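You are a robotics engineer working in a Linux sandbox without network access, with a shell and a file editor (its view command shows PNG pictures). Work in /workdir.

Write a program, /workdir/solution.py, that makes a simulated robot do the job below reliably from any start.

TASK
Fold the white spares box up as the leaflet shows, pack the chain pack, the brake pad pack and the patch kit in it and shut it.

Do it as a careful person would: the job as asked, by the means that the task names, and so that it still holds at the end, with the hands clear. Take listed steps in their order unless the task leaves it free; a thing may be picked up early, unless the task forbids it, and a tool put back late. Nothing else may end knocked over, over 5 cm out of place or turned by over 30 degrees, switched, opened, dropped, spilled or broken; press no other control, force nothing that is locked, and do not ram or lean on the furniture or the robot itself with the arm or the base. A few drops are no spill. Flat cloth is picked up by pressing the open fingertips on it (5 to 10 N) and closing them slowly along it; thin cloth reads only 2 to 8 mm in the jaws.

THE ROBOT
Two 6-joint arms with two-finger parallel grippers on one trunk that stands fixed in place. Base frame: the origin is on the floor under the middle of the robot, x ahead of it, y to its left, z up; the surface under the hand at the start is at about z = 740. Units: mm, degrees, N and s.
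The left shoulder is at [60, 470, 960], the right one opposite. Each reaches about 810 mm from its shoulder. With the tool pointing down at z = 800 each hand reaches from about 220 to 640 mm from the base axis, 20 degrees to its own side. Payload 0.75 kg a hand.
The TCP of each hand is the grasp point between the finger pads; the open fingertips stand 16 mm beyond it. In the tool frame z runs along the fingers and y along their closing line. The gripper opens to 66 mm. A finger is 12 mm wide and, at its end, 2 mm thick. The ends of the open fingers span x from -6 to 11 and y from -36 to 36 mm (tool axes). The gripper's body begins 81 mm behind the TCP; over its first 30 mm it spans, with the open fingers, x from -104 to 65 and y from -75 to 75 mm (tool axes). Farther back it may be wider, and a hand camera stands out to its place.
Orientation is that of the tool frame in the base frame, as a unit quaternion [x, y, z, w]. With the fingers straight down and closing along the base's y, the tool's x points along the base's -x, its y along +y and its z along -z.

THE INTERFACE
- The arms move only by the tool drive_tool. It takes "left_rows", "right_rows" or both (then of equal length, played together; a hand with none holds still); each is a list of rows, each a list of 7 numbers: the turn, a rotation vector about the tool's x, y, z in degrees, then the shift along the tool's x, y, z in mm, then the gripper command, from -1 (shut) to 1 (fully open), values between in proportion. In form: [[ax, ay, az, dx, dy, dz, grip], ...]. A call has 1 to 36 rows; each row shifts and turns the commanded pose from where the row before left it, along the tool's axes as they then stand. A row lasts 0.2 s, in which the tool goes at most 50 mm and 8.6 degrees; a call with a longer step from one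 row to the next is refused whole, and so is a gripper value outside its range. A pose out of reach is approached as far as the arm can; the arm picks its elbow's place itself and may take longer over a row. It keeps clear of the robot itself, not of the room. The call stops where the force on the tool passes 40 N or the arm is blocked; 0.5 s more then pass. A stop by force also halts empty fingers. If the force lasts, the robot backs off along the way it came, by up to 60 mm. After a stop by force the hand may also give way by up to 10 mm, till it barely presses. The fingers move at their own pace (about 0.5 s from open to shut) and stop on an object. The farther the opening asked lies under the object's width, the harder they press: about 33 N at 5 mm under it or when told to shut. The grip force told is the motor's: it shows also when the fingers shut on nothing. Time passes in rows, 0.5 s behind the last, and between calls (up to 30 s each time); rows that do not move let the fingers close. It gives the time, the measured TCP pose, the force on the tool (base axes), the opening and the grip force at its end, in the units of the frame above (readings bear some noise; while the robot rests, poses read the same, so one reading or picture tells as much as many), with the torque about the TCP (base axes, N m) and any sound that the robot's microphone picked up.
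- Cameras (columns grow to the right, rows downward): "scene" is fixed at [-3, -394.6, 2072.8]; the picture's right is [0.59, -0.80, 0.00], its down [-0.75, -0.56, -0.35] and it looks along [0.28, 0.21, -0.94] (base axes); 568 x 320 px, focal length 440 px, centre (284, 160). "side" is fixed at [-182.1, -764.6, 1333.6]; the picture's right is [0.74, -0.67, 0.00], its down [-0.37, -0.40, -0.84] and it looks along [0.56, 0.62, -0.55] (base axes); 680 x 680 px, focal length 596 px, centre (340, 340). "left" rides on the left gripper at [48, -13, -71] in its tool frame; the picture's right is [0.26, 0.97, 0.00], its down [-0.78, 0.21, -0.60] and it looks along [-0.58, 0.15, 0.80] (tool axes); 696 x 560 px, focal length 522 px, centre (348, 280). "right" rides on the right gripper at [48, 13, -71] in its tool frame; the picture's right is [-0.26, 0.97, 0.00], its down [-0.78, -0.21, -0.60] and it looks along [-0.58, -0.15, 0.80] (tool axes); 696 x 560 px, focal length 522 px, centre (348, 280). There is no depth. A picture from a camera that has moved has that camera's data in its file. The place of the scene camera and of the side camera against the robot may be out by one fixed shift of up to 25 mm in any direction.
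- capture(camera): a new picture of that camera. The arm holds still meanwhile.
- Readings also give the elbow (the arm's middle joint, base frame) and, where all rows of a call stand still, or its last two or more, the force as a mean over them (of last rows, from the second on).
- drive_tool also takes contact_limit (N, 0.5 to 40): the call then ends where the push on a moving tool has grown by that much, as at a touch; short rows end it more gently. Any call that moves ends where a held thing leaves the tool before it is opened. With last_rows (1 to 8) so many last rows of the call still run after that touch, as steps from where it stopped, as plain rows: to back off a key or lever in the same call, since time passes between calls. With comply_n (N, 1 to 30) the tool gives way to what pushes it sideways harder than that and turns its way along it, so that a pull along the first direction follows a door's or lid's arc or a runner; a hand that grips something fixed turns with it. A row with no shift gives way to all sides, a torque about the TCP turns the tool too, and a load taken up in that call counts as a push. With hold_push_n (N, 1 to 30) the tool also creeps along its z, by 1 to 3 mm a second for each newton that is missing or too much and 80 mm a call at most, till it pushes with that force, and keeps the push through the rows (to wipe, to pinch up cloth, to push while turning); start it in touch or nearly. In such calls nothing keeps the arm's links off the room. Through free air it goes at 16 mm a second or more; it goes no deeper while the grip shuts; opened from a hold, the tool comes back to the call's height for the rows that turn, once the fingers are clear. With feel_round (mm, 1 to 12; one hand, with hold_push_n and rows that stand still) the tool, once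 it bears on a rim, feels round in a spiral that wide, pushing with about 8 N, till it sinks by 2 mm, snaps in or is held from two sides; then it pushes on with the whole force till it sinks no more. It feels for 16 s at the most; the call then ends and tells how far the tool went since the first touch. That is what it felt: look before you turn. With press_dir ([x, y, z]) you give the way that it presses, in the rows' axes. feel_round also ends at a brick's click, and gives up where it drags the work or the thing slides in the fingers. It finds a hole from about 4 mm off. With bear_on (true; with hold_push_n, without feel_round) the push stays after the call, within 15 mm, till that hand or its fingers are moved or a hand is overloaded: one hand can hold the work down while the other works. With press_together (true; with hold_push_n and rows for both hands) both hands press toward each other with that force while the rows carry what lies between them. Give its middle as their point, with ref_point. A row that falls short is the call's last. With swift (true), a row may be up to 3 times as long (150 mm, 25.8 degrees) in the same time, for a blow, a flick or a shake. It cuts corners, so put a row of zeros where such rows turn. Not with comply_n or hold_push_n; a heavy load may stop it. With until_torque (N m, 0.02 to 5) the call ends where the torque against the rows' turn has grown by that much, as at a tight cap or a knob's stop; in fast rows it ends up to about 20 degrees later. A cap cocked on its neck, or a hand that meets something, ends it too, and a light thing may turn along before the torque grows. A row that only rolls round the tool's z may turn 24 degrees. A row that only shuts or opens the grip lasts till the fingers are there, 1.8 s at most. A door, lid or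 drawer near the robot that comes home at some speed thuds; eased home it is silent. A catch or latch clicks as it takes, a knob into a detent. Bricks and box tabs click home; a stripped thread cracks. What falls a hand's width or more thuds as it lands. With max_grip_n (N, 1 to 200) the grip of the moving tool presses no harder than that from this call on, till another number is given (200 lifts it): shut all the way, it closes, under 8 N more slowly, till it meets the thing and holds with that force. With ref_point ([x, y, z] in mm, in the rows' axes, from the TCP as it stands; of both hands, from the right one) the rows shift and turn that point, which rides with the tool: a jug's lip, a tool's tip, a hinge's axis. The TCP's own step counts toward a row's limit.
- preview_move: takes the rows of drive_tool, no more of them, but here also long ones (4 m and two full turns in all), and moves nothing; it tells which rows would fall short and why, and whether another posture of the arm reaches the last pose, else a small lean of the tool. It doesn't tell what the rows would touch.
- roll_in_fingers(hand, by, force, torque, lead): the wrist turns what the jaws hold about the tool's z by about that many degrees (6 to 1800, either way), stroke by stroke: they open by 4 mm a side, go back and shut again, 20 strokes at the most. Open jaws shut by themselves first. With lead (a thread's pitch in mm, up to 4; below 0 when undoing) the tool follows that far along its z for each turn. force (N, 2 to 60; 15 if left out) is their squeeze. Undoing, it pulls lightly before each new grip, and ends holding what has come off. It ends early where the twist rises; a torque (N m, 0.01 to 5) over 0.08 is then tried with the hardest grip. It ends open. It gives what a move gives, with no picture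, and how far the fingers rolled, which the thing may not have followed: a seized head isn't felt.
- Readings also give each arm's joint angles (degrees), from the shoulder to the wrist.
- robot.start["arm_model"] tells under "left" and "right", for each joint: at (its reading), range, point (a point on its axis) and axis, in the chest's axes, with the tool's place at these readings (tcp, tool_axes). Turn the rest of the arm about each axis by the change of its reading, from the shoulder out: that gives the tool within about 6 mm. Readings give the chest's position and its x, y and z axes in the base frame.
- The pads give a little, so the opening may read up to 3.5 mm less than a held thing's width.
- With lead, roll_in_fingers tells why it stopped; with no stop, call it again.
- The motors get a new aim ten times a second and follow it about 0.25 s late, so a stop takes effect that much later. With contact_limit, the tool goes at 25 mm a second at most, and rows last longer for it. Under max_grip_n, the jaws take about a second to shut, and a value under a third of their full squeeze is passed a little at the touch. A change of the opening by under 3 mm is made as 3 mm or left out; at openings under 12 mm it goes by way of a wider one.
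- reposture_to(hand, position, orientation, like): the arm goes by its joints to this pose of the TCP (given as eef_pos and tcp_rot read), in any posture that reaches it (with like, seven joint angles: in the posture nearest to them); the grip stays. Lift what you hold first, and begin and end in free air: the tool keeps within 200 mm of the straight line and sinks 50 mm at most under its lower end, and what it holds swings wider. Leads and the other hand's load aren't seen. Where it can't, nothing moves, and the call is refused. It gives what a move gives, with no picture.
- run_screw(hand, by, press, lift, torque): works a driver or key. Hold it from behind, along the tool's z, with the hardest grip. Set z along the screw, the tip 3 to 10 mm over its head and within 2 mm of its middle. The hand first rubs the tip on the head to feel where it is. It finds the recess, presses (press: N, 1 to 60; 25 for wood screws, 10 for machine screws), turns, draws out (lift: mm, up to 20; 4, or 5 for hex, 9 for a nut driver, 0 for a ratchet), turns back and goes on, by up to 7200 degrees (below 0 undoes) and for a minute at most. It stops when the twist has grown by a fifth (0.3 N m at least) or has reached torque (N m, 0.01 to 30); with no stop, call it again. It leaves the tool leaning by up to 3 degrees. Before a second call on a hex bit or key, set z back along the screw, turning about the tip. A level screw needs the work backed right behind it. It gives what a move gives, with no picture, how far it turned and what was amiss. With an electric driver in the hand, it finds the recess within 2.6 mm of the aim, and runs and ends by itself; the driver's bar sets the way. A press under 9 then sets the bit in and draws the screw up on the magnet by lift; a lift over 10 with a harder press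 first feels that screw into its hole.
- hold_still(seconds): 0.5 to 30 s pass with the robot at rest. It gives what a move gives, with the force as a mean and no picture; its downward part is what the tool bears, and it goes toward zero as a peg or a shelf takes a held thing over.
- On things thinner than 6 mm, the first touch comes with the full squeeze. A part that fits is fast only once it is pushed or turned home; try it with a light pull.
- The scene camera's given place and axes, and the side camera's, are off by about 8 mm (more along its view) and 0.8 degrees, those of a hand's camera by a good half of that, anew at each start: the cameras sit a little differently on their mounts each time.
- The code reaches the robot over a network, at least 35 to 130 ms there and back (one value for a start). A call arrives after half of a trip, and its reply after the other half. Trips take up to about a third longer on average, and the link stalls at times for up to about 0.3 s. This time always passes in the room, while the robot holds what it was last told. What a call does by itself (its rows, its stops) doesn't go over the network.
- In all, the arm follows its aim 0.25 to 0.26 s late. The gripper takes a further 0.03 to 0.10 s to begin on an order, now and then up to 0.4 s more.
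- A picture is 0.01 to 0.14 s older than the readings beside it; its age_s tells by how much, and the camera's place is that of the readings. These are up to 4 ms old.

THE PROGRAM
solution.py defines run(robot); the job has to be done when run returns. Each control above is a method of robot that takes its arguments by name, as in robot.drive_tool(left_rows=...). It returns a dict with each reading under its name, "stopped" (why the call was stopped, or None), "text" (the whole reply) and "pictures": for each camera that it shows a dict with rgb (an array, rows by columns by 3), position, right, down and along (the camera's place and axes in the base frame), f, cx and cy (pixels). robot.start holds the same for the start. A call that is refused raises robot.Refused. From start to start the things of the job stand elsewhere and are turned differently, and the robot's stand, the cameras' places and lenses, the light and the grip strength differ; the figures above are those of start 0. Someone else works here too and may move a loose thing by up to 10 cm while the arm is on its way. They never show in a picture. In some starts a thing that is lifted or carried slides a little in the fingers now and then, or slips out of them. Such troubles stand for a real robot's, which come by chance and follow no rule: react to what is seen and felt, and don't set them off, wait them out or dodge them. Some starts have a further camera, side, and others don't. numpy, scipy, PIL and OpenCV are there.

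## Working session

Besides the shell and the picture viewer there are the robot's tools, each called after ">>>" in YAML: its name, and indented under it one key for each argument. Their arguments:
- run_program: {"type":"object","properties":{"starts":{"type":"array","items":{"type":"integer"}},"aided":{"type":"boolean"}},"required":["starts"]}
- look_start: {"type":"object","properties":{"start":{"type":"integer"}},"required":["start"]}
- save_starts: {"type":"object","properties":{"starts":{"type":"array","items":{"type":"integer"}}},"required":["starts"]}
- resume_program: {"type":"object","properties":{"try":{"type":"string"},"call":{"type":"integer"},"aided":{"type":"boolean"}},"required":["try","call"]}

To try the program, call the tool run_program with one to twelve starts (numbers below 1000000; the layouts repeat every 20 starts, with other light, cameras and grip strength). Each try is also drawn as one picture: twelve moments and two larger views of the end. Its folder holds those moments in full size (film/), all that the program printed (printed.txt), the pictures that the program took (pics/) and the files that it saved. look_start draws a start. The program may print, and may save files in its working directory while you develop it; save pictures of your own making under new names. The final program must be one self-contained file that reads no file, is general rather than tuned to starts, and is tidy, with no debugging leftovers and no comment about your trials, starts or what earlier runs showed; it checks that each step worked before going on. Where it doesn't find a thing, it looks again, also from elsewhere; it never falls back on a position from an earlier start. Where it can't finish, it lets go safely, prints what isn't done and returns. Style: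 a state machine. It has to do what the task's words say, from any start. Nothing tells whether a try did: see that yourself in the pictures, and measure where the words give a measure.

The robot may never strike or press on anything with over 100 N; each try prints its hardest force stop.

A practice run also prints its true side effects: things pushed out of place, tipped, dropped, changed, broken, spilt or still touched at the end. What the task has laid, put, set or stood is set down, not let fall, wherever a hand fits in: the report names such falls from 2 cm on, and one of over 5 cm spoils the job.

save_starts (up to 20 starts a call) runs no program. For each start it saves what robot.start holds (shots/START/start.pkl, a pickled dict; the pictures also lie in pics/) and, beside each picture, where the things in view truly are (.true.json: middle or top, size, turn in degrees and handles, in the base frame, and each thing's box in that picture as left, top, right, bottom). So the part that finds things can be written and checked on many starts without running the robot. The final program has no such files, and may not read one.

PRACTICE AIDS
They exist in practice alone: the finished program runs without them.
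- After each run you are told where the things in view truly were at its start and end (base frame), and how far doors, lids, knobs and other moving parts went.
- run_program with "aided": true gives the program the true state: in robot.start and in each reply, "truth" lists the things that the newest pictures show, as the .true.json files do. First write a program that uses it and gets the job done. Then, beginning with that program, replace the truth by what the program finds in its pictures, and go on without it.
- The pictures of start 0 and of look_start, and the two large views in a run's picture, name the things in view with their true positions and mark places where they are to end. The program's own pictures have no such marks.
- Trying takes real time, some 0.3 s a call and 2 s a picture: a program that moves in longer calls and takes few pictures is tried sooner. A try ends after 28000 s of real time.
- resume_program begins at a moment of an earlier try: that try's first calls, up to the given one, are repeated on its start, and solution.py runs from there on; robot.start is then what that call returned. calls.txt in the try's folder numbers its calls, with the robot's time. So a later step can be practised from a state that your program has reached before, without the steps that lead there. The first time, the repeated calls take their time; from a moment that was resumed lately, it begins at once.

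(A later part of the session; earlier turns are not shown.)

```bash
cd /workdir/dev; cat h_job.py
```

```text
# ---------------------------------------------------------------- the job

SIDES = {"far side": (392, 22), "near side": (404, 14)}                          # the box's x for folding each, and its slack
EARS = {"far front ear": (78, 150, -30), "near front ear": (78, 150, 65),        # least angle, angle to turn it to,
        "far back ear": (88, 158, 65), "near back ear": (88, 158, 65)}           # and where the left hand is out of the way
WINGS = {"far wing": -18, "near wing": 6}                                        # the box's yaw for folding each
STEPS = {"survey": "find the blank", "sides": "fold the side walls up", "ears": "turn the ears in",
         "rim": "crease the front wall", "front": "roll the front wall and lock its tabs",
         "wings": "fold the lid's wings", "flap": "fold the lid's flap", "lid": "raise the back wall and the lid",
         "packs": "pack the three spares", "shut": "shut the box"}
MOST_TURNS = 50


class Job:
    """The state machine. A state checks the box; it either names the next state, or acts once and is run again."""

    def __init__(self, robot):
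        self.robot, self.body = robot, Body(robot)
        self.sight = Sight(self.body)
        self.lookout = Lookout(self.body, self.sight)
        self.folds, self.packing = Folds(self.lookout), Packing(self.lookout)
        self.state, self.turns, self.tries = "survey", Counter(), Counter()
        self.unsure, self.moves, self.held_at, self.in_box = False, 0, None, []

    def run(self):
        while self.state != "done" and self.turns[self.state] < MOST_TURNS:
            self.turns[self.state] += 1
            try:
                if self.unsure:
                    self.lookout.inspect()
                self.unsure = self.state not in ("survey", "packs")
                following = getattr(self, self.state)()
                if following:
                    self.state, self.unsure = following, False
                    checkpoint(self, following) #dev
            except (Setback, self.robot.Refused) as trouble:
                print(f"Trying again to {STEPS[self.state]}: {trouble}")
                self.moves = -isinstance(trouble, OutOfReach)
                self.recover()
        self.clear_away()
        if self.state != "done":
            print("Not done:", "; ".join(list(STEPS.values())[list(STEPS).index(self.state):]) + ".")
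        elif not self.folds.tabs_home():
            print("The box is folded, packed and shut, but a tab of its front wall was not heard to click home.")
        else:
            print("The box is folded, packed and shut.")

    def recover(self):
        """Lets go, draws the hands back from the work and doubts what was believed."""
        self.lookout.pressing.clear()
        self.unsure = self.state != "survey"
        self.sight.stirred(10, 3)
        for hand, arm in self.body.arms.items():
            try:
                here = arm.pose()
                if here.tip()[2] < self.sight.headroom() - 10:
                    loose = Pose(here.tip(), here.R, here.gap, grip=min(FULL_GAP, here.gap + 15))
                    self.body.work(hand, loose, backed_off(loose, 50), backed_off(loose, 50).shifted(50 * EZ), max_grip_n=200)
                self.body.anchor(hand)
            except (Setback, self.robot.Refused):
                continue

    def clear_away(self):
        if self.lookout.pressing:
            self.recover()
        for hand in HANDS:
            try:
                self.lookout.stand_by(hand)
            except (Setback, self.robot.Refused):
                self.recover()

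    def moved_to(self, x, y, yaw, slack):
        """Moves the box toward a place if it lies too far from it, and tells whether it had to."""
        box = self.sight.box
        goal = box.but({"x": x, "y": y, "yaw": yaw})
        misses = {panel: np.linalg.norm((middle_of(goal, panel) - middle_of(box, panel))[:2]) for panel in ("lid", "front")}
        patience = np.interp(self.moves, (-1, 0, 1, 7), (0.3, 1, 1, 3))
        if np.linalg.norm(goal.origin - box.origin) < slack * patience and abs(wrap(yaw - box["yaw"])) < max(5, slack / 5) * patience:
            self.moves = 0
            return False
        self.moves, self.unsure = self.moves + 1, True
        if max(box[side] for side in SIDES) > 55:
            self.folds.carry(x, y, yaw)
        else:
            leading = "lid" if y < box["y"] else "front"
            panel = leading if misses[leading] > 30 else max(misses, key=misses.get)
            self.folds.shove(panel, middle_of(goal, panel))
        return True

    def survey(self):
        self.lookout.survey()
        return "sides"

    def sides(self):
        box = self.sight.box
        side = next((side for side in SIDES if box[side] < 85 and self.tries[side] < 2), None)
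        if side is None:
            return "ears"
        if self.moved_to(SIDES[side][0], -222, 0, SIDES[side][1]):
            return None
        if box[side] < 36:
            self.folds.thumb_stroke(side)
        elif box[side] < 55:
            self.folds.fold_over(side, 120)
        else:
            self.folds.pinch_and_lean(side, 15)
            self.tries[side] += 1
        return None

    def ears(self):
        ear = next((ear for ear in EARS if self.sight.box[ear] < EARS[ear][0] and self.tries[ear] < 4), None)
        if "left" in self.lookout.pressing and (ear is None or EARS[ear][2] != self.held_at):
            self.folds.lift_off("left")
        if ear is None:
            return "rim"
        _, goal, self.held_at = EARS[ear]
        if "left" not in self.lookout.pressing:
            self.lookout.stand_by("left")
            if self.moved_to(370, -246, 0, 15):
                return None
            self.lookout.stand_by("right")
            self.folds.hold_down((self.held_at, 175), "inner")
        self.folds.fold_ear(ear, goal + 4 * self.tries[ear])
        self.tries[ear] += 1
        return None

    def rim(self):
        """Bends the front wall's three creases while it lies flat, so that it rolls over by itself when it is raised."""
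        box, folds = self.sight.box, self.folds
        rolled = bend(box, "inner") > 80
        if rolled and box["front"] > 25:
            return "front"
        self.lookout.stand_by("left")
        if self.moved_to(370, -246, 0, 25):
            return None
        if bend(box, "inner") < 9:
            folds.thumb_stroke("inner")
        elif rolled:
            folds.thumb_stroke("front")
        else:
            first = bend(box, "inner") < 36
            folds.pin(*(((0, 115), "front", 0, (25, 18), 20) if first else ((0, -10), "base", 36, (26, 18))))
            folds.lever_inner_wall(*((100, -42) if first else (160, 0)))
            folds.lift_off("right")
        return None

    def front(self):
        rolled = self.sight.box["front"] > 80 and bend(self.sight.box, "inner") > 150
        if self.folds.tabs_home() or (rolled and self.tries["tabs"] >= 2):
            return "wings"
        if self.moved_to(340, -128, -3, 10):
            return None
        if rolled:
            self.tries["tabs"] += 1
            self.folds.press_tabs_again()
        else:
            self.folds.roll_front()
        return None

    def crease_lid_panel(self, name, goals):
        if self.sight.box[name] < 36:
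            self.folds.thumb_stroke(name)
        else:
            self.folds.fold_over(name, np.interp(self.tries[name], (0, 1, 5), goals))
            self.tries[name] += 1

    def wings(self):
        wing = next((wing for wing in WINGS if self.sight.box[wing] < 88.5 - self.tries[wing] // 2), None)
        if wing is None:
            return "flap"
        if not self.moved_to(400, -140, WINGS[wing], 25):
            self.crease_lid_panel(wing, (158, 159, 172))
        return None

    def flap(self):
        if self.sight.box["flap"] > 66 - self.tries["flap"] // 2:
            return "lid"
        if not self.moved_to(380, -140, 0, 30):
            self.crease_lid_panel("flap", (126, 124, 138))
        return None

    def lid(self):
        box, holding = self.sight.box, "left" in self.lookout.pressing
        if box["back"] + box["lid"] > 33:
            return self.folds.lift_off("left") if holding else "packs"
        if not holding:
            if self.moved_to(345, -125, -3, 12):
                return None
            self.lookout.stand_by("right")
            self.folds.hold_down((0, 20), "base")
        if box["back"] + box["lid"] < max(3, 15 - 6 * self.tries["lid"]):
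            self.folds.lift_lid()
            self.tries["lid"] += 1
        else:
            self.folds.raise_lid()
        return None

    def packs(self):
        name = next((name for name in BERTHS if name not in self.in_box), None)
        if name is None:
            self.in_box = [name for name in BERTHS if self.packing.packed(name)]
            return "shut" if len(self.in_box) == len(BERTHS) else None
        if self.moved_to(345, -125, -3, 25):
            return None
        self.lookout.stand_by("right")
        self.tries[name] += 1
        if self.tries[name] <= 3 or not self.packing.packed(name):
            self.packing.pack(name)
        if self.packing.packed(name):
            self.in_box.append(name)
        return None

    def shut(self):
        box = self.sight.box
        if box["back"] > 80 and box["back"] + box["lid"] > 172 and box["flap"] > 55:
            return "done"
        self.lookout.stand_by("left")
        if box["lid"] > 35 or not self.moved_to(345, -125, -3, 45):
            self.folds.shut_lid()
        return None


def run(robot):
    Job(robot).run()
```

```bash
cd /workdir/dev; cat c_motion.py; cat d_sight.py
```

```text
# ---------------------------------------------------------------- moving the arms

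STIFFNESS = vec(1.6, 4.6, 3.9, 0.8, 1.1, 0.75)              # N m for a degree of each joint
LAG_BAND = vec(0.3, 0.63, 0.47, 0.18, 0.16, 0.3)            # degrees by which friction holds a joint back
STAND_X, STAND_TOP = 176.0, 848.0                           # the robot's own stand, with a margin
BOARD_Y, PACK_TOP = -15.0, 769.0                            # the packs lie to the left of this
NO_PUSH = np.zeros(3)
GRIPPER_BODY = {hand: np.vstack(gripper_parts(hand, 0)[4:]) for hand in HANDS}


class Setback(Exception):
    """A step went wrong in a way that a new look and a new try may mend."""


class OutOfReach(Setback):
    """An arm can't get to where it is needed."""


class Pose:
    """A gripper pose, given by the place of one fingertip (finger -1 or 1) or of the point between them (0).

    `push` is the force that this point is to exert, `grip` the opening asked for where it isn't `gap`,
    and `pace` the millimetres of a row on the way here.
    """

    def __init__(self, tip, R, gap, finger=0, push=NO_PUSH, grip=None, pace=25.0):
        lever = R @ (TIP + EY * finger * gap / 2)
        self.tcp, self.R, self.gap, self.pace = tip - lever, R, gap, pace
        self.wrench = np.r_[push, np.cross(lever, push)]
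        self.grip = gap if grip is None else grip
        self.sudden = grip is not None

    def tip(self, finger=0):
        return self.tcp + self.R @ (TIP + EY * finger * self.gap / 2)

    def shifted(self, shift, pace=25.0):
        return Pose(self.tip() + shift, self.R, self.gap, grip=self.grip if self.sudden else None, pace=pace)

    def rows_from(self, start):
        turn = np.linalg.norm(to_rotvec(start.R.T @ self.R))
        return max(1, int(np.ceil(max(np.linalg.norm(self.tcp - start.tcp) / self.pace, turn / min(self.pace / 2, 6.5),
                                      np.linalg.norm((self.wrench - start.wrench)[:3]) / 6) - 1e-6)))

    def steps_from(self, start, count):
        turn = to_rotvec(start.R.T @ self.R)
        for t in np.arange(1, count + 1) / count:
            yield (start.tcp + (self.tcp - start.tcp) * t, start.R @ from_rotvec(turn * t),
                   start.wrench + (self.wrench - start.wrench) * t,
                   self.grip if self.sudden or start.sudden else start.grip + (self.grip - start.grip) * t)


def sag(hand, q):
    """The degrees by which each joint has to be asked for more, for the arm's own weight."""
    p, R, points, axes = chain(hand, q)
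    weights = ((points[2], 4.9, 2), (points[3], 3.7, 3), (p - 115 * R[:, 2], 4.9, 6))
    return sum(w * (np.cross(at - points, EZ) * axes).sum(1) * (np.arange(6) < joints)
               for at, w, joints in weights) / 1000 / STIFFNESS


class Arm:
    """One arm: what it reads, where it truly is and what it has been told."""

    def __init__(self, hand, readings):
        self.hand = hand
        self.offset, self.bias = np.zeros(6), np.zeros(6)
        self.read(readings)
        self.restart(self.read_pose)

    def read(self, readings):
        hand = self.hand
        self.read_pose = vec(*readings[hand + "_eef_pos"]), Rotation.from_quat(readings[hand + "_tcp_rot"]).as_matrix()
        self.read_q = np.delete(vec(*readings[hand + "_joint angles"]), 2)
        self.gap, self.squeeze = readings[hand + "_finger_gap"], readings[hand + "_grip_force"]
        self.force = vec(*readings[hand + "_wrist_force"])

    def restart(self, told):
        self.told = told
        self.aim, self.lag = self.pose(), np.zeros(6)

    @property
    def q(self):
        return self.read_q + self.offset

    def pose(self):
        p, R = chain(self.hand, self.q)[:2]
        return Pose(p + R @ TIP, R, self.gap)

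    def recalibrate(self, offset):
        """Takes new joint offsets; the pose last aimed at moves with them, since the arm doesn't."""
        (p0, R0), (p1, R1) = (chain(self.hand, self.read_q + o)[:2] for o in (self.offset, offset))
        self.aim.tcp, self.aim.R = self.aim.tcp + p1 - p0, R1 @ R0.T @ self.aim.R
        self.offset = offset.copy()

    def follow(self, poses, q=None):
        """The joint angles along these poses, or None where the arm can't go through them."""
        path = []
        for start, end in zip(poses[:1] + poses, poses):
            count = 1 + int(np.linalg.norm(to_rotvec(start.R.T @ end.R)) / 6)
            for tcp, R, _, _ in end.steps_from(start, count):
                q = joints_for(self.hand, tcp, R, q)
                if q is None or (path and abs(q - path[-1]).max() > 45):
                    return None
                parts = GRIPPER_BODY[self.hand] @ R.T + tcp
                floor = np.where(parts[:, 0] < STAND_X, STAND_TOP, np.where(parts[:, 1] > BOARD_Y, PACK_TOP + 6, BENCH + 4))
                if (parts[:, 2] < floor).any():
                    return None
                path.append(q)

    def strain(self, poses):
        """How awkward these poses are: the wrist's travel, its nearness to its limits and the arm's stretch."""
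        path = self.follow(poses)
        if path is None:
            return np.inf
        return (abs(np.diff(path[:, 3:], axis=0)).sum() / 3 + 8 * max(0, 15 - abs(path[:, 4]).min())
                + 3 * max(0, abs(path[:, [3, 5]]).max() - 150) + 3 * max(0, 45 - path[:, 2].min()))

    def rows(self, steps):
        """Rows of drive_tool for these steps, allowing for the joints' offsets, friction and give."""
        q, lag, (p, R), rows = self.q, self.lag, self.told, []
        moved = np.zeros(6)
        for tcp, axes, wrench, grip in steps:
            goal = joints_for(self.hand, tcp, axes, q)
            if goal is None:
                raise OutOfReach("a pose is out of reach")
            change = goal - q
            moved = np.where(change * moved > 0, moved, 0) + change
            lag = np.clip(lag + 4 * change, -LAG_BAND, LAG_BAND)
            give = jacobian(self.hand, goal).T @ (wrench * np.repeat((np.degrees(1), 1), 3)) / 1000 / STIFFNESS
            q = goal
            told_q = goal - self.offset + sag(self.hand, goal) + self.bias + lag + give
            to_p, to_R = chain(self.hand, told_q)[:2]
            turn, shift = to_rotvec(R.T @ to_R), R.T @ (to_p - p)
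            turn, shift = (a * min(1, most / max(np.linalg.norm(a), 1e-9)) for a, most in ((turn, 8.5), (shift, 49)))
            rows.append([float(a) for a in (*turn, *shift, np.clip(2 * grip / FULL_GAP - 1, -1, 1))])
            p, R = p + R @ shift, R @ from_rotvec(turn)
        return rows, ((p, R), told_q, lag, moved)

    def settle(self, plan, touching):
        """Notes what was told, and learns from where the arm came to rest in free air."""
        self.told, told_q, self.lag, moved = plan
        if not touching:
            LAGS.append((self.hand, self.q, told_q - self.read_q - sag(self.hand, self.q), moved, self.bias, self.force)) #dev
            lag = told_q - self.read_q - sag(self.hand, self.q) - self.bias
            surprise = np.where(abs(moved) > 1.0, 0.4 * (lag - self.lag), lag - lag.clip(-LAG_BAND, LAG_BAND))
            bias = np.clip(self.bias + surprise, -1.5, 1.5)
            self.lag, self.bias = np.clip(lag + self.bias - bias, -LAG_BAND, LAG_BAND), bias


class Body:
    """Both arms, and the calls that move them."""

    def __init__(self, robot):
        self.robot = robot
        self.arms = {hand: Arm(hand, robot.start) for hand in HANDS}
        self.clicks = 0

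    def note(self, reply):
        for arm in self.arms.values():
            arm.read(reply)
        self.clicks += sum(line.count("click") for line in reply["text"].split("\n") if "heard" in line)

    def dwell(self, seconds):
        self.note(self.robot.hold_still(seconds=seconds))

    def grip(self, hand, *poses, force=200):
        """Shuts the fingers in these poses and waits till they bear on something or have come to rest."""
        arm = self.arms[hand]
        self.work(hand, *poses, max_grip_n=force)
        before = np.inf
        while arm.squeeze < 5 and before - arm.gap > 0.3:
            before = arm.gap
            self.dwell(0.5)

    def anchor(self, hand):
        """Tells an arm in free air to go where it is, so that its command is known."""
        arm = self.arms[hand]
        p, R = chain(hand, arm.read_q + sag(hand, arm.q))[:2]
        self.note(self.robot.reposture_to(hand=hand, position=p.tolist(), like=np.insert(arm.read_q, 2, 0).tolist(),
                                          orientation=Rotation.from_matrix(R).as_quat().tolist()))
        arm.restart((p, R))

    def play(self, steps, aims, touching, harmless, options):
        """Runs the steps in calls of drive_tool. A stop that reads as `harmless` ends a call but not the move."""
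        while any(steps.values()):
            plans = {hand: self.arms[hand].rows(steps[hand][:36]) for hand in steps}
            reply = self.robot.drive_tool(**{hand + "_rows": rows for hand, (rows, _) in plans.items()}, **options)
            self.note(reply)
            done = 36
            if reply["stopped"] or "out of reach" in reply["text"]:
                for hand in steps:
                    self.arms[hand].restart(self.arms[hand].read_pose)
                pause = re.search(rf"row (\d+).*({harmless})", reply["stopped"] or "")
                if not pause or not touching:
                    log(*(l[:200] for l in reply["text"].split("\n") if "reach" in l)) #dev
                    raise Setback(reply["stopped"]) if reply["stopped"] else OutOfReach("a pose is out of reach")
                done = int(pause[1])
                log(f'({pause[2]})') #dev
            else:
                for hand, (_, plan) in plans.items():
                    self.arms[hand].settle(plan, touching)
            steps = {hand: rest[done:] for hand, rest in steps.items()}
        for hand, aim in aims.items():
            self.arms[hand].aim = copy.copy(aim)

    def together(self, paths, touching=False, harmless="left the tool", **options):
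        """Moves the hands straight from pose to pose, in step."""
        steps, aims = {hand: [] for hand in paths}, {hand: self.arms[hand].aim for hand in paths}
        for poses in zip(*paths.values()):
            count = max(pose.rows_from(aims[hand]) for hand, pose in zip(paths, poses))
            for hand, pose in zip(paths, poses):
                steps[hand] += pose.steps_from(aims[hand], count)
                aims[hand] = pose
        self.play(steps, aims, touching, harmless, options)

    def move(self, hand, *poses, **options):
        self.together({hand: poses}, **options)

    def work(self, hand, *poses, **options):
        """Moves in touch with card, which may spring out of the fingers meanwhile."""
        self.together({hand: poses}, touching=True, **options)

    def leave(self, hand, *poses, **options):
        """Moves out of touch. The joints' friction may set off a stop by force on the way, and the move goes on after it."""
        self.work(hand, *poses, harmless="left the tool|force", **options)

    def travel(self, hand, pose, height):
        """Goes to a pose by way of a height, turning the joints evenly in between."""
        arm = self.arms[hand]
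        start, end = (p.shifted(EZ * max(0, height - p.tip()[2]), 35) for p in (arm.aim, pose))
        q0, q1 = arm.follow([start], arm.q), arm.follow([end])
        if q0 is None or q1 is None:
            raise OutOfReach("a pose is out of reach")
        way = [arm.aim, start]
        for t in np.linspace(0, 1, 2 + int(abs(q1 - q0).max() / 5))[1:]:
            p, R = chain(hand, (q0 + (q1 - q0) * t)[0])[:2]
            tip = p + R @ TIP
            way.append(Pose(np.r_[tip[:2], max(tip[2], height)], R, pose.gap, grip=pose.grip, pace=40))
        self.move(hand, *way[1:], pose)


# ---------------------------------------------------------------- keeping track of the box

SAFE = BENCH + 115              # fingertips at this height pass over everything but the raised lid


class Sight:
    """What is believed of the box, of the arms' joint offsets and of the fixed cameras' errors."""

    def __init__(self, body):
        self.body = body
        doubts = np.r_[500, 500, 0.5, 0.05, 0.05, 180, np.full(len(CREASES), 0.1),
                       np.tile(vec(0.6, 1.0, 1.0, 2.5, 2.5, 2.5), 2), np.tile(vec(15, 15, 18, 0.8, 0.8, 0.8), 2)]
        self.values, self.covariance = np.zeros(len(doubts)), np.diag(doubts ** 2)
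        self.values[:3] = 400, -200, BENCH
        self.mounts, self.guesses = dict(MOUNT), []
        self.last_q = {hand: arm.read_q for hand, arm in body.arms.items()}

    @property
    def box(self):
        return box_of(self.values)

    def doubt(self, name):
        k = [BOX_VALUES.index(value) for value in creases_of(name)]
        return np.sqrt(self.covariance[np.ix_(k, k)].sum())

    def doubtful(self):
        return [name for name in CREASES if self.doubt(name) > 3 and name != "rim"]

    def headroom(self):
        """A height at which fingertips pass over the box."""
        return max(SAFE, place(self.box, EDGE_PANEL, EDGE_FLAT)[:, 2].max() + 45)

    def expect(self, name, value, doubt):
        """Forgets what was known of a value of the box in favour of this guess."""
        k = BOX_VALUES.index(name)
        self.covariance[k], self.covariance[:, k] = 0, 0
        self.values[k], self.covariance[k, k] = value, doubt ** 2

    def loosen(self, name, doubt):
        k = BOX_VALUES.index(name)
        self.covariance[k, k] += doubt ** 2

    def either(self, creases, *outcomes):
        """Takes these creases to stand in one of several ways, each given by their angles and one doubt."""
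        self.guesses = [[(name, angle, doubt) for name, angle in zip(creases, angles)] for *angles, doubt in outcomes]
        self.assume(self.guesses[0])
        if len(outcomes) == 1:
            self.guesses = []

    def assume(self, guess):
        self.values, self.covariance = self.values.copy(), self.covariance.copy()
        for expected in guess:
            self.expect(*expected)
        return self

    def stirred(self, shift, turn):
        """Allows for the box having slid by about this much, and for its bent creases having crept."""
        for name, doubt in (("x", shift), ("y", shift), ("yaw", turn)):
            self.loosen(name, doubt)
        for name in CREASES:
            if abs(self.box[name]) > 3 and self.doubt(name) < 2:
                self.loosen(name, 0.8)

    def learn_mount(self, hand):
        picture = self.body.robot.capture(camera=hand)["pictures"][hand]
        mount, share = find_mount(hand, picture, self.body.arms[hand].gap)
        if share > 0.6:
            self.mounts[hand] = mount
        return share > 0.6

    def view(self, camera):
        """A new picture, posed as believed, with the robot masked out."""
        picture = self.body.robot.capture(camera=camera)["pictures"][camera]
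        if camera in HANDS:
            arm = self.body.arms[camera]
            p, R = chain(camera, arm.q)[:2]
            turn, place_in_tool = self.mounts[camera]
            view = View(picture, R @ turn, p + R @ place_in_tool, p, (0.4, 0.15))
            view.basis = jacobian(camera, arm.q)
            self.drift(camera)
        else:
            error = self.values[OF_CAMERA[camera]]
            axes = np.column_stack([picture[key] for key in ("right", "down", "along")])
            view = View(picture, from_rotvec(error[3:]) @ axes, picture["position"] + error[:3], doubt=(0.3, 0.02))
            view.basis = np.eye(6)
        view.camera = camera
        for hand, arm in self.body.arms.items():
            p, R = chain(hand, arm.q)[:2]
            parts = gripper_parts(hand, arm.gap)
            if hand == camera:
                view.hide([part @ R.T + p for part in parts[:4]], 8)
            else:
                view.hide([part @ R.T + p for part in parts] + arm_parts(hand, arm.q), 10 if camera in HANDS else 4)
        return view

    def drift(self, hand):
        """The offsets change a little with the posture."""
        q = self.body.arms[hand].read_q
        k = np.arange(len(self.values))[OF_CAMERA[hand]]
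        self.covariance[k, k] += (min(1.0, abs(q - self.last_q[hand]).max() / 40) * vec(0.05, 0.1, 0.1, 0.3, 0.3, 0.3)) ** 2
        self.last_q[hand] = q

    def best_fit(self, views):
        """Fits the views from several starts: places on the bench first, then angles of each doubtful crease."""
        def fitted(start, reaches=(12, 6, 3)):
            return Fit(self.values, self.covariance, views, start, reaches)

        def better(best, fits):
            return max([best] + fits, key=lambda fit: fit.merit)
        best = better(fitted(self.values), [fitted(self.values, (24, 12, 6, 3))])
        for view in views:
            own = OF_CAMERA[view.camera]
            astray = np.sqrt(np.diag(view.basis @ self.covariance[own, own] @ view.basis.T))
            shift = np.hypot(max(self.doubt("x"), self.doubt("y")), astray[:3].max() + 3 * astray[3:].max())
            if best.share < 0.85 or best.count < 25 or shift > 20:
                reach, turn = min(200, 6 + 3 * shift), min(180, 2 + 3 * np.hypot(self.doubt("yaw"), astray[5]))
                view.correct(np.zeros(6))
                start = self.values.copy()
                start[[0, 1, 5]] += search_bench(self.box, view, reach, turn, np.clip(reach / 12, 2.5, 12))
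                best = better(best, [fitted(start), fitted(start, (24, 12, 6, 3))])
        for name in self.doubtful() * (1 if best.share > 0.8 else 2):
            k = BOX_VALUES.index(name)
            angles = self.values[k] + self.doubt(name) * np.linspace(-3, 3, 1 + 2 * int(np.ceil(self.doubt(name) / 3)))
            lowest = -45 if name.endswith("ear") else -8
            starts = [np.r_[best.values[:k], angle, best.values[k + 1:]] for angle in angles if lowest < angle < 125]
            best = better(best, [fitted(start, (8, 4, 3)) for start in starts])
        return better(best, [fitted(best.values, (6, 3))])

    def look(self, *cameras, least=40):
        """Updates the belief from new pictures. True if they bear it out, False if they don't, None if they show too little."""
        views = [self.view(camera) for camera in cameras]
        fits = [(copy.copy(self).assume(guess).best_fit(views), guess) for guess in self.guesses or [[]]]
        fit, best = max(fits, key=lambda pair: pair[0].merit)
        belied = [(name, fit.box[name], 9) for name in CREASES if name != "rim" and fit.belies(name)]
        self.healed = None; self.belied = belied #dev
        if belied and fit.share > 0.5:
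            freer = copy.copy(self).assume(best + belied).best_fit(views)
            self.healed = (fit, freer) #dev
            astray = any(abs(freer.box[name] - angle) > 7 and freer.bears_out(name) for name, angle, _ in belied)
            if astray and freer.count > fit.count + 12 and freer.merit > fit.merit + 20:
                log('HEAL', *(SHORT.get(b[0], b[0]) for b in belied)) #dev
                fit, best = freer, best + belied
        self.fit = fit #dev
        if len(fits) > 1: log('merits', *(f'{f.merit:.0f}' for f, _ in fits)) #dev
        if fit.count < least or fit.share < 0.68:
            return False if fit.sought >= 30 and fit.share < 0.5 else None
        rivals = [guess for other, guess in fits if other is not fit and other.merit > fit.merit - 15]
        self.assume(best)
        self.guesses = rivals and rivals + [best]
        unseen = [(name, self.box[name], self.doubt(name)) for name in self.doubtful() if not fit.bears_out(name)]
        self.values, self.covariance = fit.values, fit.covariance
        self.assume(unseen)
        for hand, arm in self.body.arms.items():
            arm.recalibrate(self.values[OF_CAMERA[hand]])
        return True


def viewpoint(hand, target, heading, tilt, distance):
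    """An open hand whose camera looks at a target along a heading, past the fingertips."""
    turn, place_in_tool = MOUNT[hand]
    R = frame(heading * sin(tilt) - EZ * cos(tilt), np.cross(EZ, heading))
    return Pose(target + R @ (TIP - place_in_tool - distance * turn @ unit((0, -0.2, 1))), R, FULL_GAP)


class Lookout:
    """Takes the hands' cameras to where they show the box."""

    def __init__(self, body, sight):
        self.body, self.sight, self.arms = body, sight, body.arms
        self.pressing = set()

    def go(self, hand, poses):
        """Goes to the first of these poses that is within easy reach."""
        pose = next((pose for pose in poses if self.arms[hand].strain([pose]) < 40), None)
        if pose is None:
            return False
        aim = self.arms[hand].aim
        if np.linalg.norm(pose.tip() - aim.tip()) > 30 or abs(pose.R - aim.R).max() > 0.15 or aim.grip < FULL_GAP:
            self.body.travel(hand, pose, self.sight.headroom() if hand == "right" else SAFE)
        return True

    def stand_by(self, hand):
        """Takes a hand out of the other's way, to where it watches the box from the front or from behind."""
        middle = np.clip(self.sight.box.origin, (320, -300, BENCH + 20), (430, -100, BENCH + 20))
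        if hand == "left":
            self.go(hand, [viewpoint(hand, middle - 60 * EY, -EY, 32, 560)])
        else:
            self.go(hand, [viewpoint(hand, middle, EY, 15, distance) for distance in (430, 400)])

    def survey(self):
        """Finds the blank, and learns from it where the hands and their cameras truly are."""
        sight = self.sight
        for hand in HANDS:
            self.body.anchor(hand)
        found = sight.look("scene")
        for hand in HANDS:
            if not sight.learn_mount(hand):
                self.stand_by(hand)
                sight.learn_mount(hand)
        for hand in HANDS:
            if not found:
                self.stand_by(hand)
                found = sight.look("scene")
        if not found and not sight.look("right"):
            raise Setback("the blank is not to be seen")
        sight.look("right")
        self.stand_by("right")
        sight.look("right")
        for u, v, spin in ((0, 190, 0), (-40, 200, 70), (0, 200, -60)):
            tip = sight.box.at(u, v, 150)
            if self.go("left", [Pose(tip, leaning("left", tip, tilt, spin), FULL_GAP) for tilt in (22, 32)]):
                sight.look("left")
        self.stand_by("left")
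        for u, v, spin in ((20, 60, 90), (20, -120, -80), (-40, 0, 0)):
            tip = sight.box.at(u, v, 170)
            if self.go("right", [Pose(tip, rot(EZ, spin) @ DOWN, FULL_GAP), Pose(tip, leaning("right", tip, 25), FULL_GAP)]):
                sight.look("right")

    def inspect(self):
        """Looks, from further sides if need be, until the box's place and the angles of its creases are known."""
        sight, misses = self.sight, 0
        if "left" not in self.pressing:
            self.stand_by("left")
        for heading in (None, 45, 135, 90, 0, 180):
            if heading is not None:
                panel = (sight.doubtful() + ["base"])[0] if not misses else "base"
                target = middle_of(sight.box, panel)
                distance = 300 + 50 * (panel == "base") + max(0, sight.headroom() - target[2] - 130)
                if not self.go("right", [viewpoint("right", target, rot(EZ, heading) @ EX, tilt, distance) for tilt in (12, 0, 25)]):
                    continue
            seen = sight.look(*(hand for hand in HANDS if hand not in self.pressing), *["scene"] * (misses > 0))
            if seen and not sight.doubtful() and not sight.guesses:
                return
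            misses = 0 if seen else misses + 1
            if misses:
                sight.stirred(12 * misses ** 2, 3 * misses ** 2)
            for name in CREASES if misses == 2 else ():
                if sight.box[name] > 3 and name != "rim":
                    sight.loosen(name, 8)
        if misses:
            raise Setback("the box is not to be made out")
        sight.guesses = []
        sight.assume([(name, sight.box[name], 2) for name in sight.doubtful()])
```

```bash
cd /workdir/dev; cat a_geom.py b_wpacks.py; cat dbg.py
```

```text
"""Folds a roll-end mailer box from its flat blank, packs three spares in it and shuts it."""
import copy
import re
from collections import Counter
from itertools import product

import cv2
import numpy as np
from scipy.ndimage import map_coordinates
from scipy.spatial.transform import Rotation


# ---------------------------------------------------------------- geometry

def vec(*values):
    return np.array(values, float)


EX, EY, EZ = np.eye(3)
BENCH = 740.0


def unit(v):
    v = np.asarray(v, float)
    return v / np.maximum(np.linalg.norm(v, axis=-1, keepdims=True), 1e-9)


def cos(degrees):
    return np.cos(np.radians(degrees))


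def sin(degrees):
    return np.sin(np.radians(degrees))


def wrap(degrees):
    return (degrees + 180) % 360 - 180


def rot(axis, degrees):
    x, y, z = axis
    k = np.array([[0, -z, y], [z, 0, -x], [-y, x, 0]])
    return np.eye(3) + sin(degrees) * k + (1 - cos(degrees)) * k @ k


def from_rotvec(v):
    return rot(unit(v), np.linalg.norm(v))


def to_rotvec(R):
    return Rotation.from_matrix(R).as_rotvec(degrees=True)


def frame(z, y):
    """The tool's axes for fingers that point along z and close along y."""
    z = unit(z)
    y = unit(np.asarray(y, float) - z * np.dot(y, z))
    return np.column_stack([np.cross(y, z), y, z])


DOWN = frame(-EZ, EY)


# ---------------------------------------------------------------- the arms

HANDS = ("left", "right")
MIRROR = {"left": -1, "right": 1}
SHOULDER = {"left": vec(60, 470, 960), "right": vec(60, -470, 960)}
UPPER_ARM, FOREARM, HAND = vec(59.55, 0, 300), 300.0, 199.75
FLANGE_TO_TOOL = np.array([[0, 0, 1], [0, 1, 0], [-1, 0, 0]], float)
JOINT_MIN, JOINT_MAX = vec(-175, -104, 2, -175, -105, -175), vec(175, 70, 178, 175, 126, 175)
TIP = vec(2.5, 0, 16.6)
FULL_GAP = 66.0


def chain(hand, q):
    """The tool's pose, and a point and the axis of each joint."""
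    s = MIRROR[hand]
    waist = rot(EZ, s * q[0])
    upper = waist @ rot(EY, q[1])
    fore = upper @ rot(EY, q[2] - 90)
    rolled = fore @ rot(EX, s * q[3])
    bent = rolled @ rot(EY, q[4])
    elbow = SHOULDER[hand] + upper @ UPPER_ARM
    wrist = elbow + fore[:, 0] * FOREARM
    points = np.array([SHOULDER[hand], SHOULDER[hand], elbow, wrist, wrist, wrist])
    axes = np.array([s * EZ, waist[:, 1], waist[:, 1], s * fore[:, 0], rolled[:, 1], s * bent[:, 0]])
    return wrist + bent[:, 0] * HAND, bent @ rot(EX, s * q[5]) @ FLANGE_TO_TOOL, points, axes


def joints_for(hand, p, R, near=None):
    """The joint angles for a tool pose, with the wrist turned like `near` if given; None out of reach."""
    s = MIRROR[hand]
    flange = R @ FLANGE_TO_TOOL.T
    d = p - flange[:, 0] * HAND - SHOULDER[hand]
    out, reach, upper = np.hypot(d[0], d[1]), np.linalg.norm(d), np.linalg.norm(UPPER_ARM)
    c = (upper ** 2 + reach ** 2 - FOREARM ** 2) / (2 * upper * reach)
    if abs(c) > 1:
        return None
    rise = np.arctan2(d[2], out) + np.arccos(c)
    waist = np.degrees(np.arctan2(d[1], d[0]))
    shoulder = np.degrees(np.arctan2(UPPER_ARM[2], UPPER_ARM[0]) - rise)
    pitch = -np.degrees(np.arctan2(d[2] - upper * np.sin(rise), out - upper * np.cos(rise)))
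    M = (rot(EZ, waist) @ rot(EY, pitch)).T @ flange
    roll, bend, spin = np.degrees([np.arctan2(M[1, 0], -M[2, 0]), np.arccos(np.clip(M[0, 0], -1, 1)),
                                   np.arctan2(M[0, 1], M[0, 2])])
    arm = (s * waist, shoulder, pitch + 90 - shoulder)
    postures = (vec(*arm, s * roll, bend, s * spin), vec(*arm, wrap(s * roll + 180), -bend, wrap(s * spin + 180)))
    q = postures[0] if near is None else min(postures, key=lambda c: abs(wrap(c[3] - near[3])))
    return q if (q >= JOINT_MIN).all() and (q <= JOINT_MAX).all() else None


def jacobian(hand, q):
    """The TCP's shift (mm) and the tool's turn (degrees) for a degree of each joint."""
    p, _, points, axes = chain(hand, q)
    return np.vstack([np.radians(np.cross(axes, p - points)).T, axes.T])


def cuboid(xs, ys, zs):
    return np.array([(x, y, z) for x in xs for y in ys for z in zs], float)


def gripper_parts(hand, gap):
    """Convex parts of a gripper as corner points in its tool frame."""
    tip = cuboid((-2.3, 7.4), (0, 1.6), (16.6,))
    waist = cuboid((-20, 18), (4.7, 22.5), (-32,))
    heel = cuboid((-25, 28), (6, 28), (-42, -73))
    parts = [(np.vstack(ends) + (0, gap / 2, 0)) * (1, side, 1)
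             for side in (-1, 1) for ends in ((tip, waist), (waist, heel))]
    return parts + [cuboid((-26, 22), (-76, 76), (-80, -101)),
                    cuboid((22, 65), MIRROR[hand] * vec(1, 25), (-66, -92)),
                    cuboid((-105, -30), (-25, 25), (-88, -132)),
                    cuboid((-32, 28), (-28, 28), (-101, -225))]


def arm_parts(hand, q):
    """Convex parts of an arm behind its gripper, in the base frame."""
    _, _, points, _ = chain(hand, q)
    ball = np.vstack([np.eye(3), -np.eye(3), cuboid(*[(-0.6, 0.6)] * 3)])
    foot = SHOULDER[hand] - 120 * EZ
    links = ((foot, points[1], 95), (points[1], points[2], 75), (points[2], points[3], 52))
    return [np.vstack([a + radius * ball, b + radius * ball]) for a, b, radius in links]


# ---------------------------------------------------------------- the box
# Box frame: origin under the middle of the base, u across, v toward the rolled front wall, w up.

CARD = 3.0
HALF_U, HALF_V, WALL, RIM = 96.5, 81.5, 53.3, 6.6
EAR_V, FLAP_V = 78.2, -288.0


def symmetric(half):
    return half + [(-u, v) for u, v in reversed(half)]


def make_panels():
    """name: (parent, a point on its crease, the crease's axis, outline in the flat blank)."""
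    panels = {
        "base": (None, (0, 0), EX, symmetric([(96.5, -81.5), (96.5, 81.5)])),
        "front": ("base", (0, 81.5), EX, symmetric([(97.8, 81.5), (97.8, 134.8)])),
        "rim": ("front", (0, 134.8), EX, symmetric([(94.3, 134.8), (94.3, 141.4)])),
        "inner": ("rim", (0, 141.4), EX, symmetric([(94.2, 141.4), (91.4, 193.5), (71, 193.5), (68, 196.4),
                                                    (38, 196.4), (35, 193.5)])),
        "back": ("base", (0, -81.5), -EX, symmetric([(96.5, -134.5), (96.5, -81.5)])),
        "lid": ("back", (0, -134.5), -EX, symmetric([(92.5, -288), (92.5, -134.5)])),
        "flap": ("lid", (0, -288), -EX, symmetric([(76, -334), (88.2, -288)]))}
    wing = [(92.5, -282.3), (137.7, -264.8), (137.7, -191), (125.5, -168), (114.4, -153), (101.4, -143), (92.5, -140)]
    side = [(96.5, -78.2), (150, -78.2), (150, 78.2), (96.5, 78.2)]
    ear = [(99, 78.2), (148.3, 78.2), (148.3, 118.8), (138.2, 139), (99, 139)]
    for name, s in (("far", 1), ("near", -1)):
        def mirrored(outline, t=1):
            return [(s * u, t * v) for u, v in outline][::s * t]
        panels[name + " side"] = ("base", (s * 96.5, 0), -s * EY, mirrored(side))
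        panels[name + " front ear"] = (name + " side", (s * 124, 78.2), EX, mirrored(ear))
        panels[name + " back ear"] = (name + " side", (s * 124, -78.2), -EX, mirrored(ear, -1))
        panels[name + " wing"] = ("lid", (s * 92.5, -211), -s * EY, mirrored(wing))
    return {name: (parent, vec(*point, CARD / 2), axis, np.array(outline, float))
            for name, (parent, point, axis, outline) in panels.items()}


PANELS = make_panels()
CREASES = [name for name in PANELS if name != "base"]
SLOTS = [np.array([(s * 53.3 + du, v) for du, v in ((-18.2, 73.3), (-18.2, 77.6), (18.2, 77.6), (18.2, 73.3))])
         for s in (-1, 1)]


class Box:
    """The box's pose and the angle of each crease."""
    POSE = ["x", "y", "z", "roll", "pitch", "yaw"]

    def __init__(self, **values):
        self.values = {**dict.fromkeys(self.POSE + CREASES, 0.0), "z": BENCH, **values}
        v = self.values
        self.origin = vec(v["x"], v["y"], v["z"])
        self.R = from_rotvec((v["roll"], v["pitch"], 0)) @ rot(EZ, v["yaw"])
        self.u, self.v = self.R[:, 0], self.R[:, 1]
        self.placed = {"base": (self.R, self.origin)}
        for name in CREASES:
            parent, point, axis, _ = PANELS[name]
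            R, t = self.placed[parent]
            turn = rot(axis, v[name])
            self.placed[name] = (R @ turn, R @ (point - turn @ point) + t)

    def __getitem__(self, name):
        return self.values[name]

    def but(self, changes):
        return Box(**{**self.values, **changes})

    def at(self, u, v, w=0.0, panel="base"):
        """Where a point of the flat blank is now."""
        R, t = self.placed[panel]
        return R @ vec(u, v, w) + t

    def crease(self, name):
        parent, point, axis, _ = PANELS[name]
        R, t = self.placed[parent]
        return R @ point + t, R @ axis


def creases_of(name):
    """The two creases of the front wall's rim lie so close together that they are worked as one."""
    return ("rim", "inner") if name == "inner" else (name,)


def bend(box, name):
    return sum(box[crease] for crease in creases_of(name))


def middle_of(box, panel):
    outline = PANELS[panel][3]
    return box.at(*(outline.min(0) + outline.max(0)) / 2, CARD, panel)


# ---------------------------------------------------------------- finding the packs

PACKS = {"chain pack": vec(105, 52, 20), "patch kit": vec(75, 36, 19), "brake pad pack": vec(70, 48, 18)}
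BOARD, FLOOR = BENCH + 9, BENCH + CARD


class Pack:
    """A pack as it rests: its length, width and height, the middle of its underside and the direction of its length."""

    def __init__(self, size, foot, yaw, score=0.0):
        self.size, self.foot, self.yaw, self.score = size, foot, yaw, score
        self.R = rot(EZ, yaw)

    def corners(self):
        return self.foot + cuboid((-0.5, 0.5), (-0.5, 0.5), (0, 1)) * self.size @ self.R.T

    def outline(self, eye):
        """Points on the edges seen from the eye, the way out of the pack at each, and which lie on its silhouette."""
        points, outward, rim = [], [], []
        for axis, side in ((0, 1), (0, -1), (1, 1), (1, -1)):
            out, along = side * self.R[:, axis], self.R[:, 1 - axis]
            line = self.foot + out * self.size[axis] / 2 + along * self.size[1 - axis] * np.linspace(-0.44, 0.44, 10)[:, None]
            face_shows = unit(eye - line[5]) @ out > 0.12
            for height in (self.size[2], 0)[:1 + face_shows]:
                points += list(line + height * EZ)
                outward += [out] * len(line)
                rim += [height == 0 or not face_shows] * len(line)
        return np.array(points), np.array(outward), np.array(rim)


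def tint(view, name):
    """How much each pixel has this pack's colour (0 to 1), and the picture in logarithms."""
    logs = cv2.GaussianBlur(np.log(view.rgb + 12), (0, 0), 0.8)
    r, g, b = np.moveaxis(logs, 2, 0)
    lead = {"chain pack": np.minimum(b - r, 2 * (b - g) + 0.05) - 0.04, "patch kit": g - np.maximum(r, b) - 0.12,
            "brake pad pack": r - g - 1.5 * np.maximum(g - b, 0) - 0.06}[name]
    return np.clip(lead / 0.3, 0, 1) * (view.hidden == 0), logs


def spot_pack(view, name):
    """Where on the bench this pack's colour is thickest, or None."""
    grid = cuboid(np.arange(170, 720, 3.0), np.arange(-560, 560, 3.0), (BOARD + 12,))
    share = np.nan_to_num(sample(tint(view, name)[0], view.project(grid)))
    rows = len(np.unique(grid[:, 0]))
    share = cv2.GaussianBlur(share.reshape(rows, -1), (0, 0), PACKS[name][0] / 12).ravel()
    return grid[share.argmax()] if share.max() > 0.04 else None


def fit_pack(view, name, size, spot, levels):
    """The pack near this spot whose edges and colour fit the picture best, resting at one of these levels."""
    colour, logs = tint(view, name)
    layers = np.dstack([logs, colour])
    layers[view.hidden > 0] = np.nan

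    def best(pack, step, steps, turns):
        blurred = np.pad(cv2.GaussianBlur(layers, (0, 0), 0.4 * step * view.f / np.linalg.norm(spot - view.position)),
                         ((1, 1), (1, 1), (0, 0)), constant_values=np.nan)
        shifts = cuboid(*[step * np.arange(-steps, steps + 1)] * 2, (0,))
        found = []
        for turn in turns:
            points, outward, rim = Pack(size, pack.foot, pack.yaw + turn).outline(view.position)
            pixels = (view.project(points + side * outward + shifts[:, None]).astype(int) + 1 for side in (-step - 0.3, step + 0.3))
            within, without = (blurred[p[..., 1].clip(0, blurred.shape[0] - 1), p[..., 0].clip(0, blurred.shape[1] - 1)] for p in pixels)
            edge = np.tanh(2 * np.linalg.norm((within - without)[..., :3], axis=2))
            scores = np.nan_to_num(edge + 0.5 * within[..., 3] - without[..., 3] * rim, nan=0.3).mean(1)
            found.append(Pack(size, pack.foot + shifts[scores.argmax()], pack.yaw + turn, scores.max()))
        return max(found, key=lambda p: p.score)

    def at_level(pack, level):
        ray = pack.foot + pack.size[2] * EZ - view.position
        return Pack(size, pack.foot + ray * (level - pack.foot[2]) / ray[2], pack.yaw)
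    rough = best(Pack(size, vec(*spot[:2], levels[0]), 0), 3.0, int(size[0] / 7.5), np.arange(0, 180, 6))
    closer = (best(at_level(rough, level), 1.3, 4, np.arange(-4.5, 5, 1.5)) for level in levels)
    return max((best(pack, 0.6, 2, (-0.8, 0, 0.8)) for pack in closer), key=lambda p: p.score)


# ---- development helpers
import base64, json, pickle, time, zlib
from PIL import Image
np.set_printoptions(suppress=True, precision=1, linewidth=200)
TRUE_NAMES = {'front wall': 'front', 'wall top': 'rim', 'inner wall': 'inner', 'back wall': 'back', 'lid': 'lid', 'lid flap': 'flap',
              'left side': 'far side', 'right side': 'near side', 'left front ear': 'far front ear', 'left back ear': 'far back ear',
              'right front ear': 'near front ear', 'right back ear': 'near back ear', 'left lid wing': 'far wing', 'right lid wing': 'near wing'}
SHORT = {n: ''.join(w[0] for w in n.split()).upper() if ' ' in n else n for n in CREASES}
def true_values(things):
    v = {}; piv = {}
    for t in things or []:
        n = t['name'].replace('white spares box', '').strip()
        if n == '' and 'centre' in t:
            v.update(x=t['centre'][0], y=t['centre'][1], yaw=wrap(t['yaw'] + 180), tilt=t['tilt'])
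        elif n in TRUE_NAMES: v[TRUE_NAMES[n]] = t['now']; piv[TRUE_NAMES[n]] = np.array(t['pivot'])
    if 'x' in v and not v['tilt']:
        b = Box(**{k: x for k, x in v.items() if k != 'tilt'})
        P = [(b.crease(n)[0][:2], p[:2], b.crease(n)[1][:2]) for n, p in piv.items() if n in ('front', 'back', 'far side', 'near side') or
             (abs(v.get('back', 9)) + abs(v.get('lid', 9)) < 1 and n in ('lid', 'flap', 'far wing', 'near wing'))]
        A = [[1, 0, 0], [0, 1, 0], [0, 0, 1]]; y = [0, 0, 0]
        for m, p, a in P:
            d = m - b.origin[:2]
            for nrm in [vec(-a[1], a[0])] + ([a] if abs((p - m) @ a) < 3 else []):
                A.append([*nrm, np.radians(nrm @ (-d[1], d[0]))]); y.append((p - m) @ nrm)
        s = np.linalg.lstsq(np.array(A), np.array(y), rcond=None)[0]
        v['x'] += s[0]; v['y'] += s[1]; v['yaw'] += s[2]
    return v
def brief(v):
    return ' '.join(f"{SHORT.get(k,k)}={x:.0f}" for k, x in v.items() if k in ('x', 'y', 'yaw') or (k not in ('z','roll','pitch') and abs(x) > 1.5))
def overlay(fit):
    fit.apply(np.r_[fit.values - fit.prior, np.zeros(6 * len(fit.views))]); ims = []; n = 0
    for view, e in zip(fit.views, fit.edges):
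        im = np.ascontiguousarray((view.rgb * np.where(view.hidden > 0, .7, 1)[..., None]).astype(np.uint8))
        for i, q in enumerate(view.project(place(fit.box, e.panel, e.flat))):
            c = ((255, 0, 0) if e.polarity[i] else (255, 0, 255)) if not fit.hit[n + i] else (0, 200, 0) if e.polarity[i] else (0, 120, 255)
            cv2.circle(im, (int(q[0]), int(q[1])), 2 if view.rgb.shape[0] > 400 else 0, c, -1)
        n += len(e.panel); ims.append(im)
    return ims


class Spy:
    """Wraps the robot: keeps the newest truth and counts calls."""
    def __init__(s, robot):
        s.r = robot; s.start = robot.start; s.Refused = robot.Refused; s.T = {}; s.last = robot.start; s.things = {}; s.n = 0; s.pic = None
        s.see(robot.start)
    def see(s, reply):
        s.fresh = true_values(reply.get('truth')); s.T.update(s.fresh)
        for t in reply.get('truth') or []: s.things[t['name']] = t
        return reply
    def capture(s, camera): s.n += 1; r = s.see(s.r.capture(camera=camera)); s.pic = r['pictures'][camera]; return r
    def drive_tool(s, **k): s.n += 1; s.last = s.see(s.r.drive_tool(**k)); return s.last
    def hold_still(s, **k): s.n += 1; s.last = s.see(s.r.hold_still(**k)); return s.last
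    def reposture_to(s, **k): s.n += 1; s.last = s.see(s.r.reposture_to(**k)); return s.last
    def __getattr__(s, n): return getattr(s.r, n)

def state_of(job):
    S = job.sight
    return dict(n=job.body.robot.n, T=dict(job.body.robot.T), sight={k: copy.deepcopy(v) for k, v in S.__dict__.items() if k not in ('body', 'look', 'fit', 'healed', 'belied')},
                job={k: copy.deepcopy(v) for k, v in job.__dict__.items() if isinstance(v, (dict, list, set, int, float, str, tuple, np.ndarray)) and k not in ('arms',)},
                arms={h: {k: (dict(v.__dict__) if k == 'aim' else copy.deepcopy(v)) for k, v in a.__dict__.items()} for h, a in job.body.arms.items()})
def load_state(job, st):
    job.sight.guesses = []
    if st['job']['state'] in list(STEPS)[5:]: job.folds.clicks_due = 0
    job.body.robot.n = st['n']; job.body.robot.T = {**st['T'], **job.body.robot.T}; job.sight.__dict__.update(st['sight']); job.__dict__.update(st['job'])
    for h, a in job.body.arms.items():
        for k, v in st['arms'][h].items():
            if k == 'aim': a.aim.__dict__.update(v)
            else: setattr(a, k, v)
def checkpoint(job, name):
    pickle.dump(state_of(job), open(f'ck_{name}.pkl', 'wb')); flush(f'== {name} @{job.body.robot.n} t={job.body.robot.last["time_s"]:.0f}')
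def restore(job):
    if 'CKPT' in globals(): load_state(job, pickle.loads(zlib.decompress(base64.b64decode(CKPT)))); return True
def errors_of(job, k=1):
    S, T = job.sight, job.body.robot.T
    err = {n: S.box[n] - x for n, x in T.items() if n not in ('tilt', 'inner')}
    if 'inner' in T: err['inner'] = bend(S.box, 'inner') - T['inner'] - T['rim']
    return {n: e for n, e in err.items() if abs(e) > max(k * (11 if n in 'xy' else 2.2 if n == 'yaw' else 10 if n == 'rim' else 5), 3 * S.doubt(n))}
def take_truth(job, names=None):
    S = job.sight
    for k, x in job.body.robot.T.items():
        if k != 'tilt' and (names is None or k in names or (k in ('rim', 'inner') and {'rim', 'inner'} & set(names))): S.expect(k, x, 3 if k in 'xy' else 1 if k == 'yaw' else 1.5)
def shorten(e): return ' '.join(f'{SHORT.get(k,k)}{x:+.0f}' for k, x in e.items())
def watch(job, fix=True):
    """Logs each look and each act; with the truth at hand it reports errors and (fix) mends gross ones."""
    S, r, look, inspect = job.sight, job.body.robot, job.sight.look, job.lookout.inspect
    def spy_look(*cameras, **k):
        st = state_of(job); shots = {c: r.capture(camera=c) for c in cameras}; r.capture = lambda camera: shots[camera]
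        try: ok = look(*cameras, **k)
        finally: del r.capture
        pics = {c: {n: (cv2.imencode('.png', v)[1] if n == 'rgb' else v) for n, v in shot['pictures'][c].items()} for c, shot in shots.items()}
        pickle.dump(dict(state=st, pics=pics, kw=k, T=dict(r.T), ok=ok), open(f'look_{r.n:03d}.pkl', 'wb'))
        err = errors_of(job) if r.n > 12 else {}
        if ok is False or (ok and err and err.keys() != WRONG.keys()): log(f"<{r.n}{''.join(c[0] for c in cameras)}", shorten(err) if ok else 'NOFIT', '>')
        if ok: WRONG.clear(); WRONG.update(err)
        return ok
    def spy_inspect():
        n = r.n
        try: inspect()
        finally:
            err = errors_of(job, 1.8)
            if err and fix: log('FIX', shorten(err)); take_truth(job, err)
            T = r.T or job.sight.box.values; new = {k: x for k, x in T.items() if abs(x - SEEN.get(k, 0)) > (4 if k in 'xy' else 2) and k not in ('z', 'roll', 'pitch')}; SEEN.update(new)
            flush(n, ACT[0], '>', ' '.join(f'{SHORT.get(k,k)}={x:.0f}' for k, x in new.items()), '|' * ((r.n - n) // 3 - 0)); ACT[0] = ''
    S.look = spy_look; job.lookout.inspect = spy_inspect
    def named(obj, name):
        f = getattr(obj, name)
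        def g(*a, **k): ACT[0] += name[:5] + ' ' + (SHORT.get(a[0], a[0][:5]) + ' ' if a and isinstance(a[0], str) else ''); return f(*a, **k)
        setattr(obj, name, g)
    for name in 'thumb_stroke fold_over pinch_and_lean shove carry fold_ear lever_inner_wall roll_front press_tabs_again lift_lid raise_lid shut_lid'.split(): named(job.folds, name)
WRONG, SEEN, ACT = {}, {}, ['']
LOG = []
def log(*a): LOG.append(' '.join(str(x) for x in a))
def flush(*a):
    with open('log.txt', 'a') as f: _print(*a, *LOG, file=f)
    LOG.clear()
_print = print
def print(*a):
    if str(a[0]).startswith('Trying again'): log('!!', str(a[0]).split(': ', 1)[1][:110].replace('the force on the tool passed its limit at', 'FORCE'))
    else: _print(*a)
def where(self, H, name):
    arm = self.arms['right']; d = arm.pose().tip(H.inner) - H.origin
    T = self.body.robot.T; extra = f"{T['front']:.0f},{T['rim']:.0f},{T['inner']:.0f}" if name in ('inner', 'front') else f"{T.get(name, -1):.0f}"
    log(f"{extra}/g{arm.gap:.0f}/N{arm.squeeze:.0f}/A{d@H.out:.0f}/F{arm.force[2]:.0f}")
def show(self, k):
    T = self.body.robot.T; arm = self.arms['left']; P = arm.pose(); H = Hinge(self.sight.box, 'front'); a, b = (P.tip(f) - H.origin for f in (1, -1))
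    lean = np.degrees(np.arctan2(P.R[:, 2] @ H.out, -P.R[:, 2] @ H.up))
    log(f"{k}:{T['front']:.0f},{T['rim']:.0f},{T['inner']:.0f}/{T['far side']:.0f},{T['near side']:.0f} g{arm.gap:.0f}N{arm.squeeze:.0f}i{b@H.up:.0f}")
JOB, LAGS = [], []
def begin(job): pass
STOP, FIX, SETBACKS, TURNS = "done", False, 12, MOST_TURNS
def run(robot):
    job = Job(Spy(robot)); watch(job, FIX); restore(job); JOB.append(job)
    globals()['MOST_TURNS'] = TURNS
    if 'CKPT' in globals(): job.turns.clear(); SEEN.update(job.body.robot.T)
    if STOP != 'done': setattr(job, STOP, lambda: 'done')
    recover = job.recover; left = [SETBACKS]
    def limited():
        left[0] -= 1
        if left[0] <= 0: raise StopIteration
        recover()
    job.recover = limited; roll = job.folds.roll_front; rolls = []
    def few_rolls():
        rolls.append(1)
        if len(rolls) > 2: raise StopIteration
        return roll()
    job.folds.roll_front = few_rolls
    try:
        if not begin(job): job.run()
    except StopIteration: pass
    finally: flush(brief(job.body.robot.T)); pickle.dump(LAGS, open('lags.pkl', 'wb'))
```

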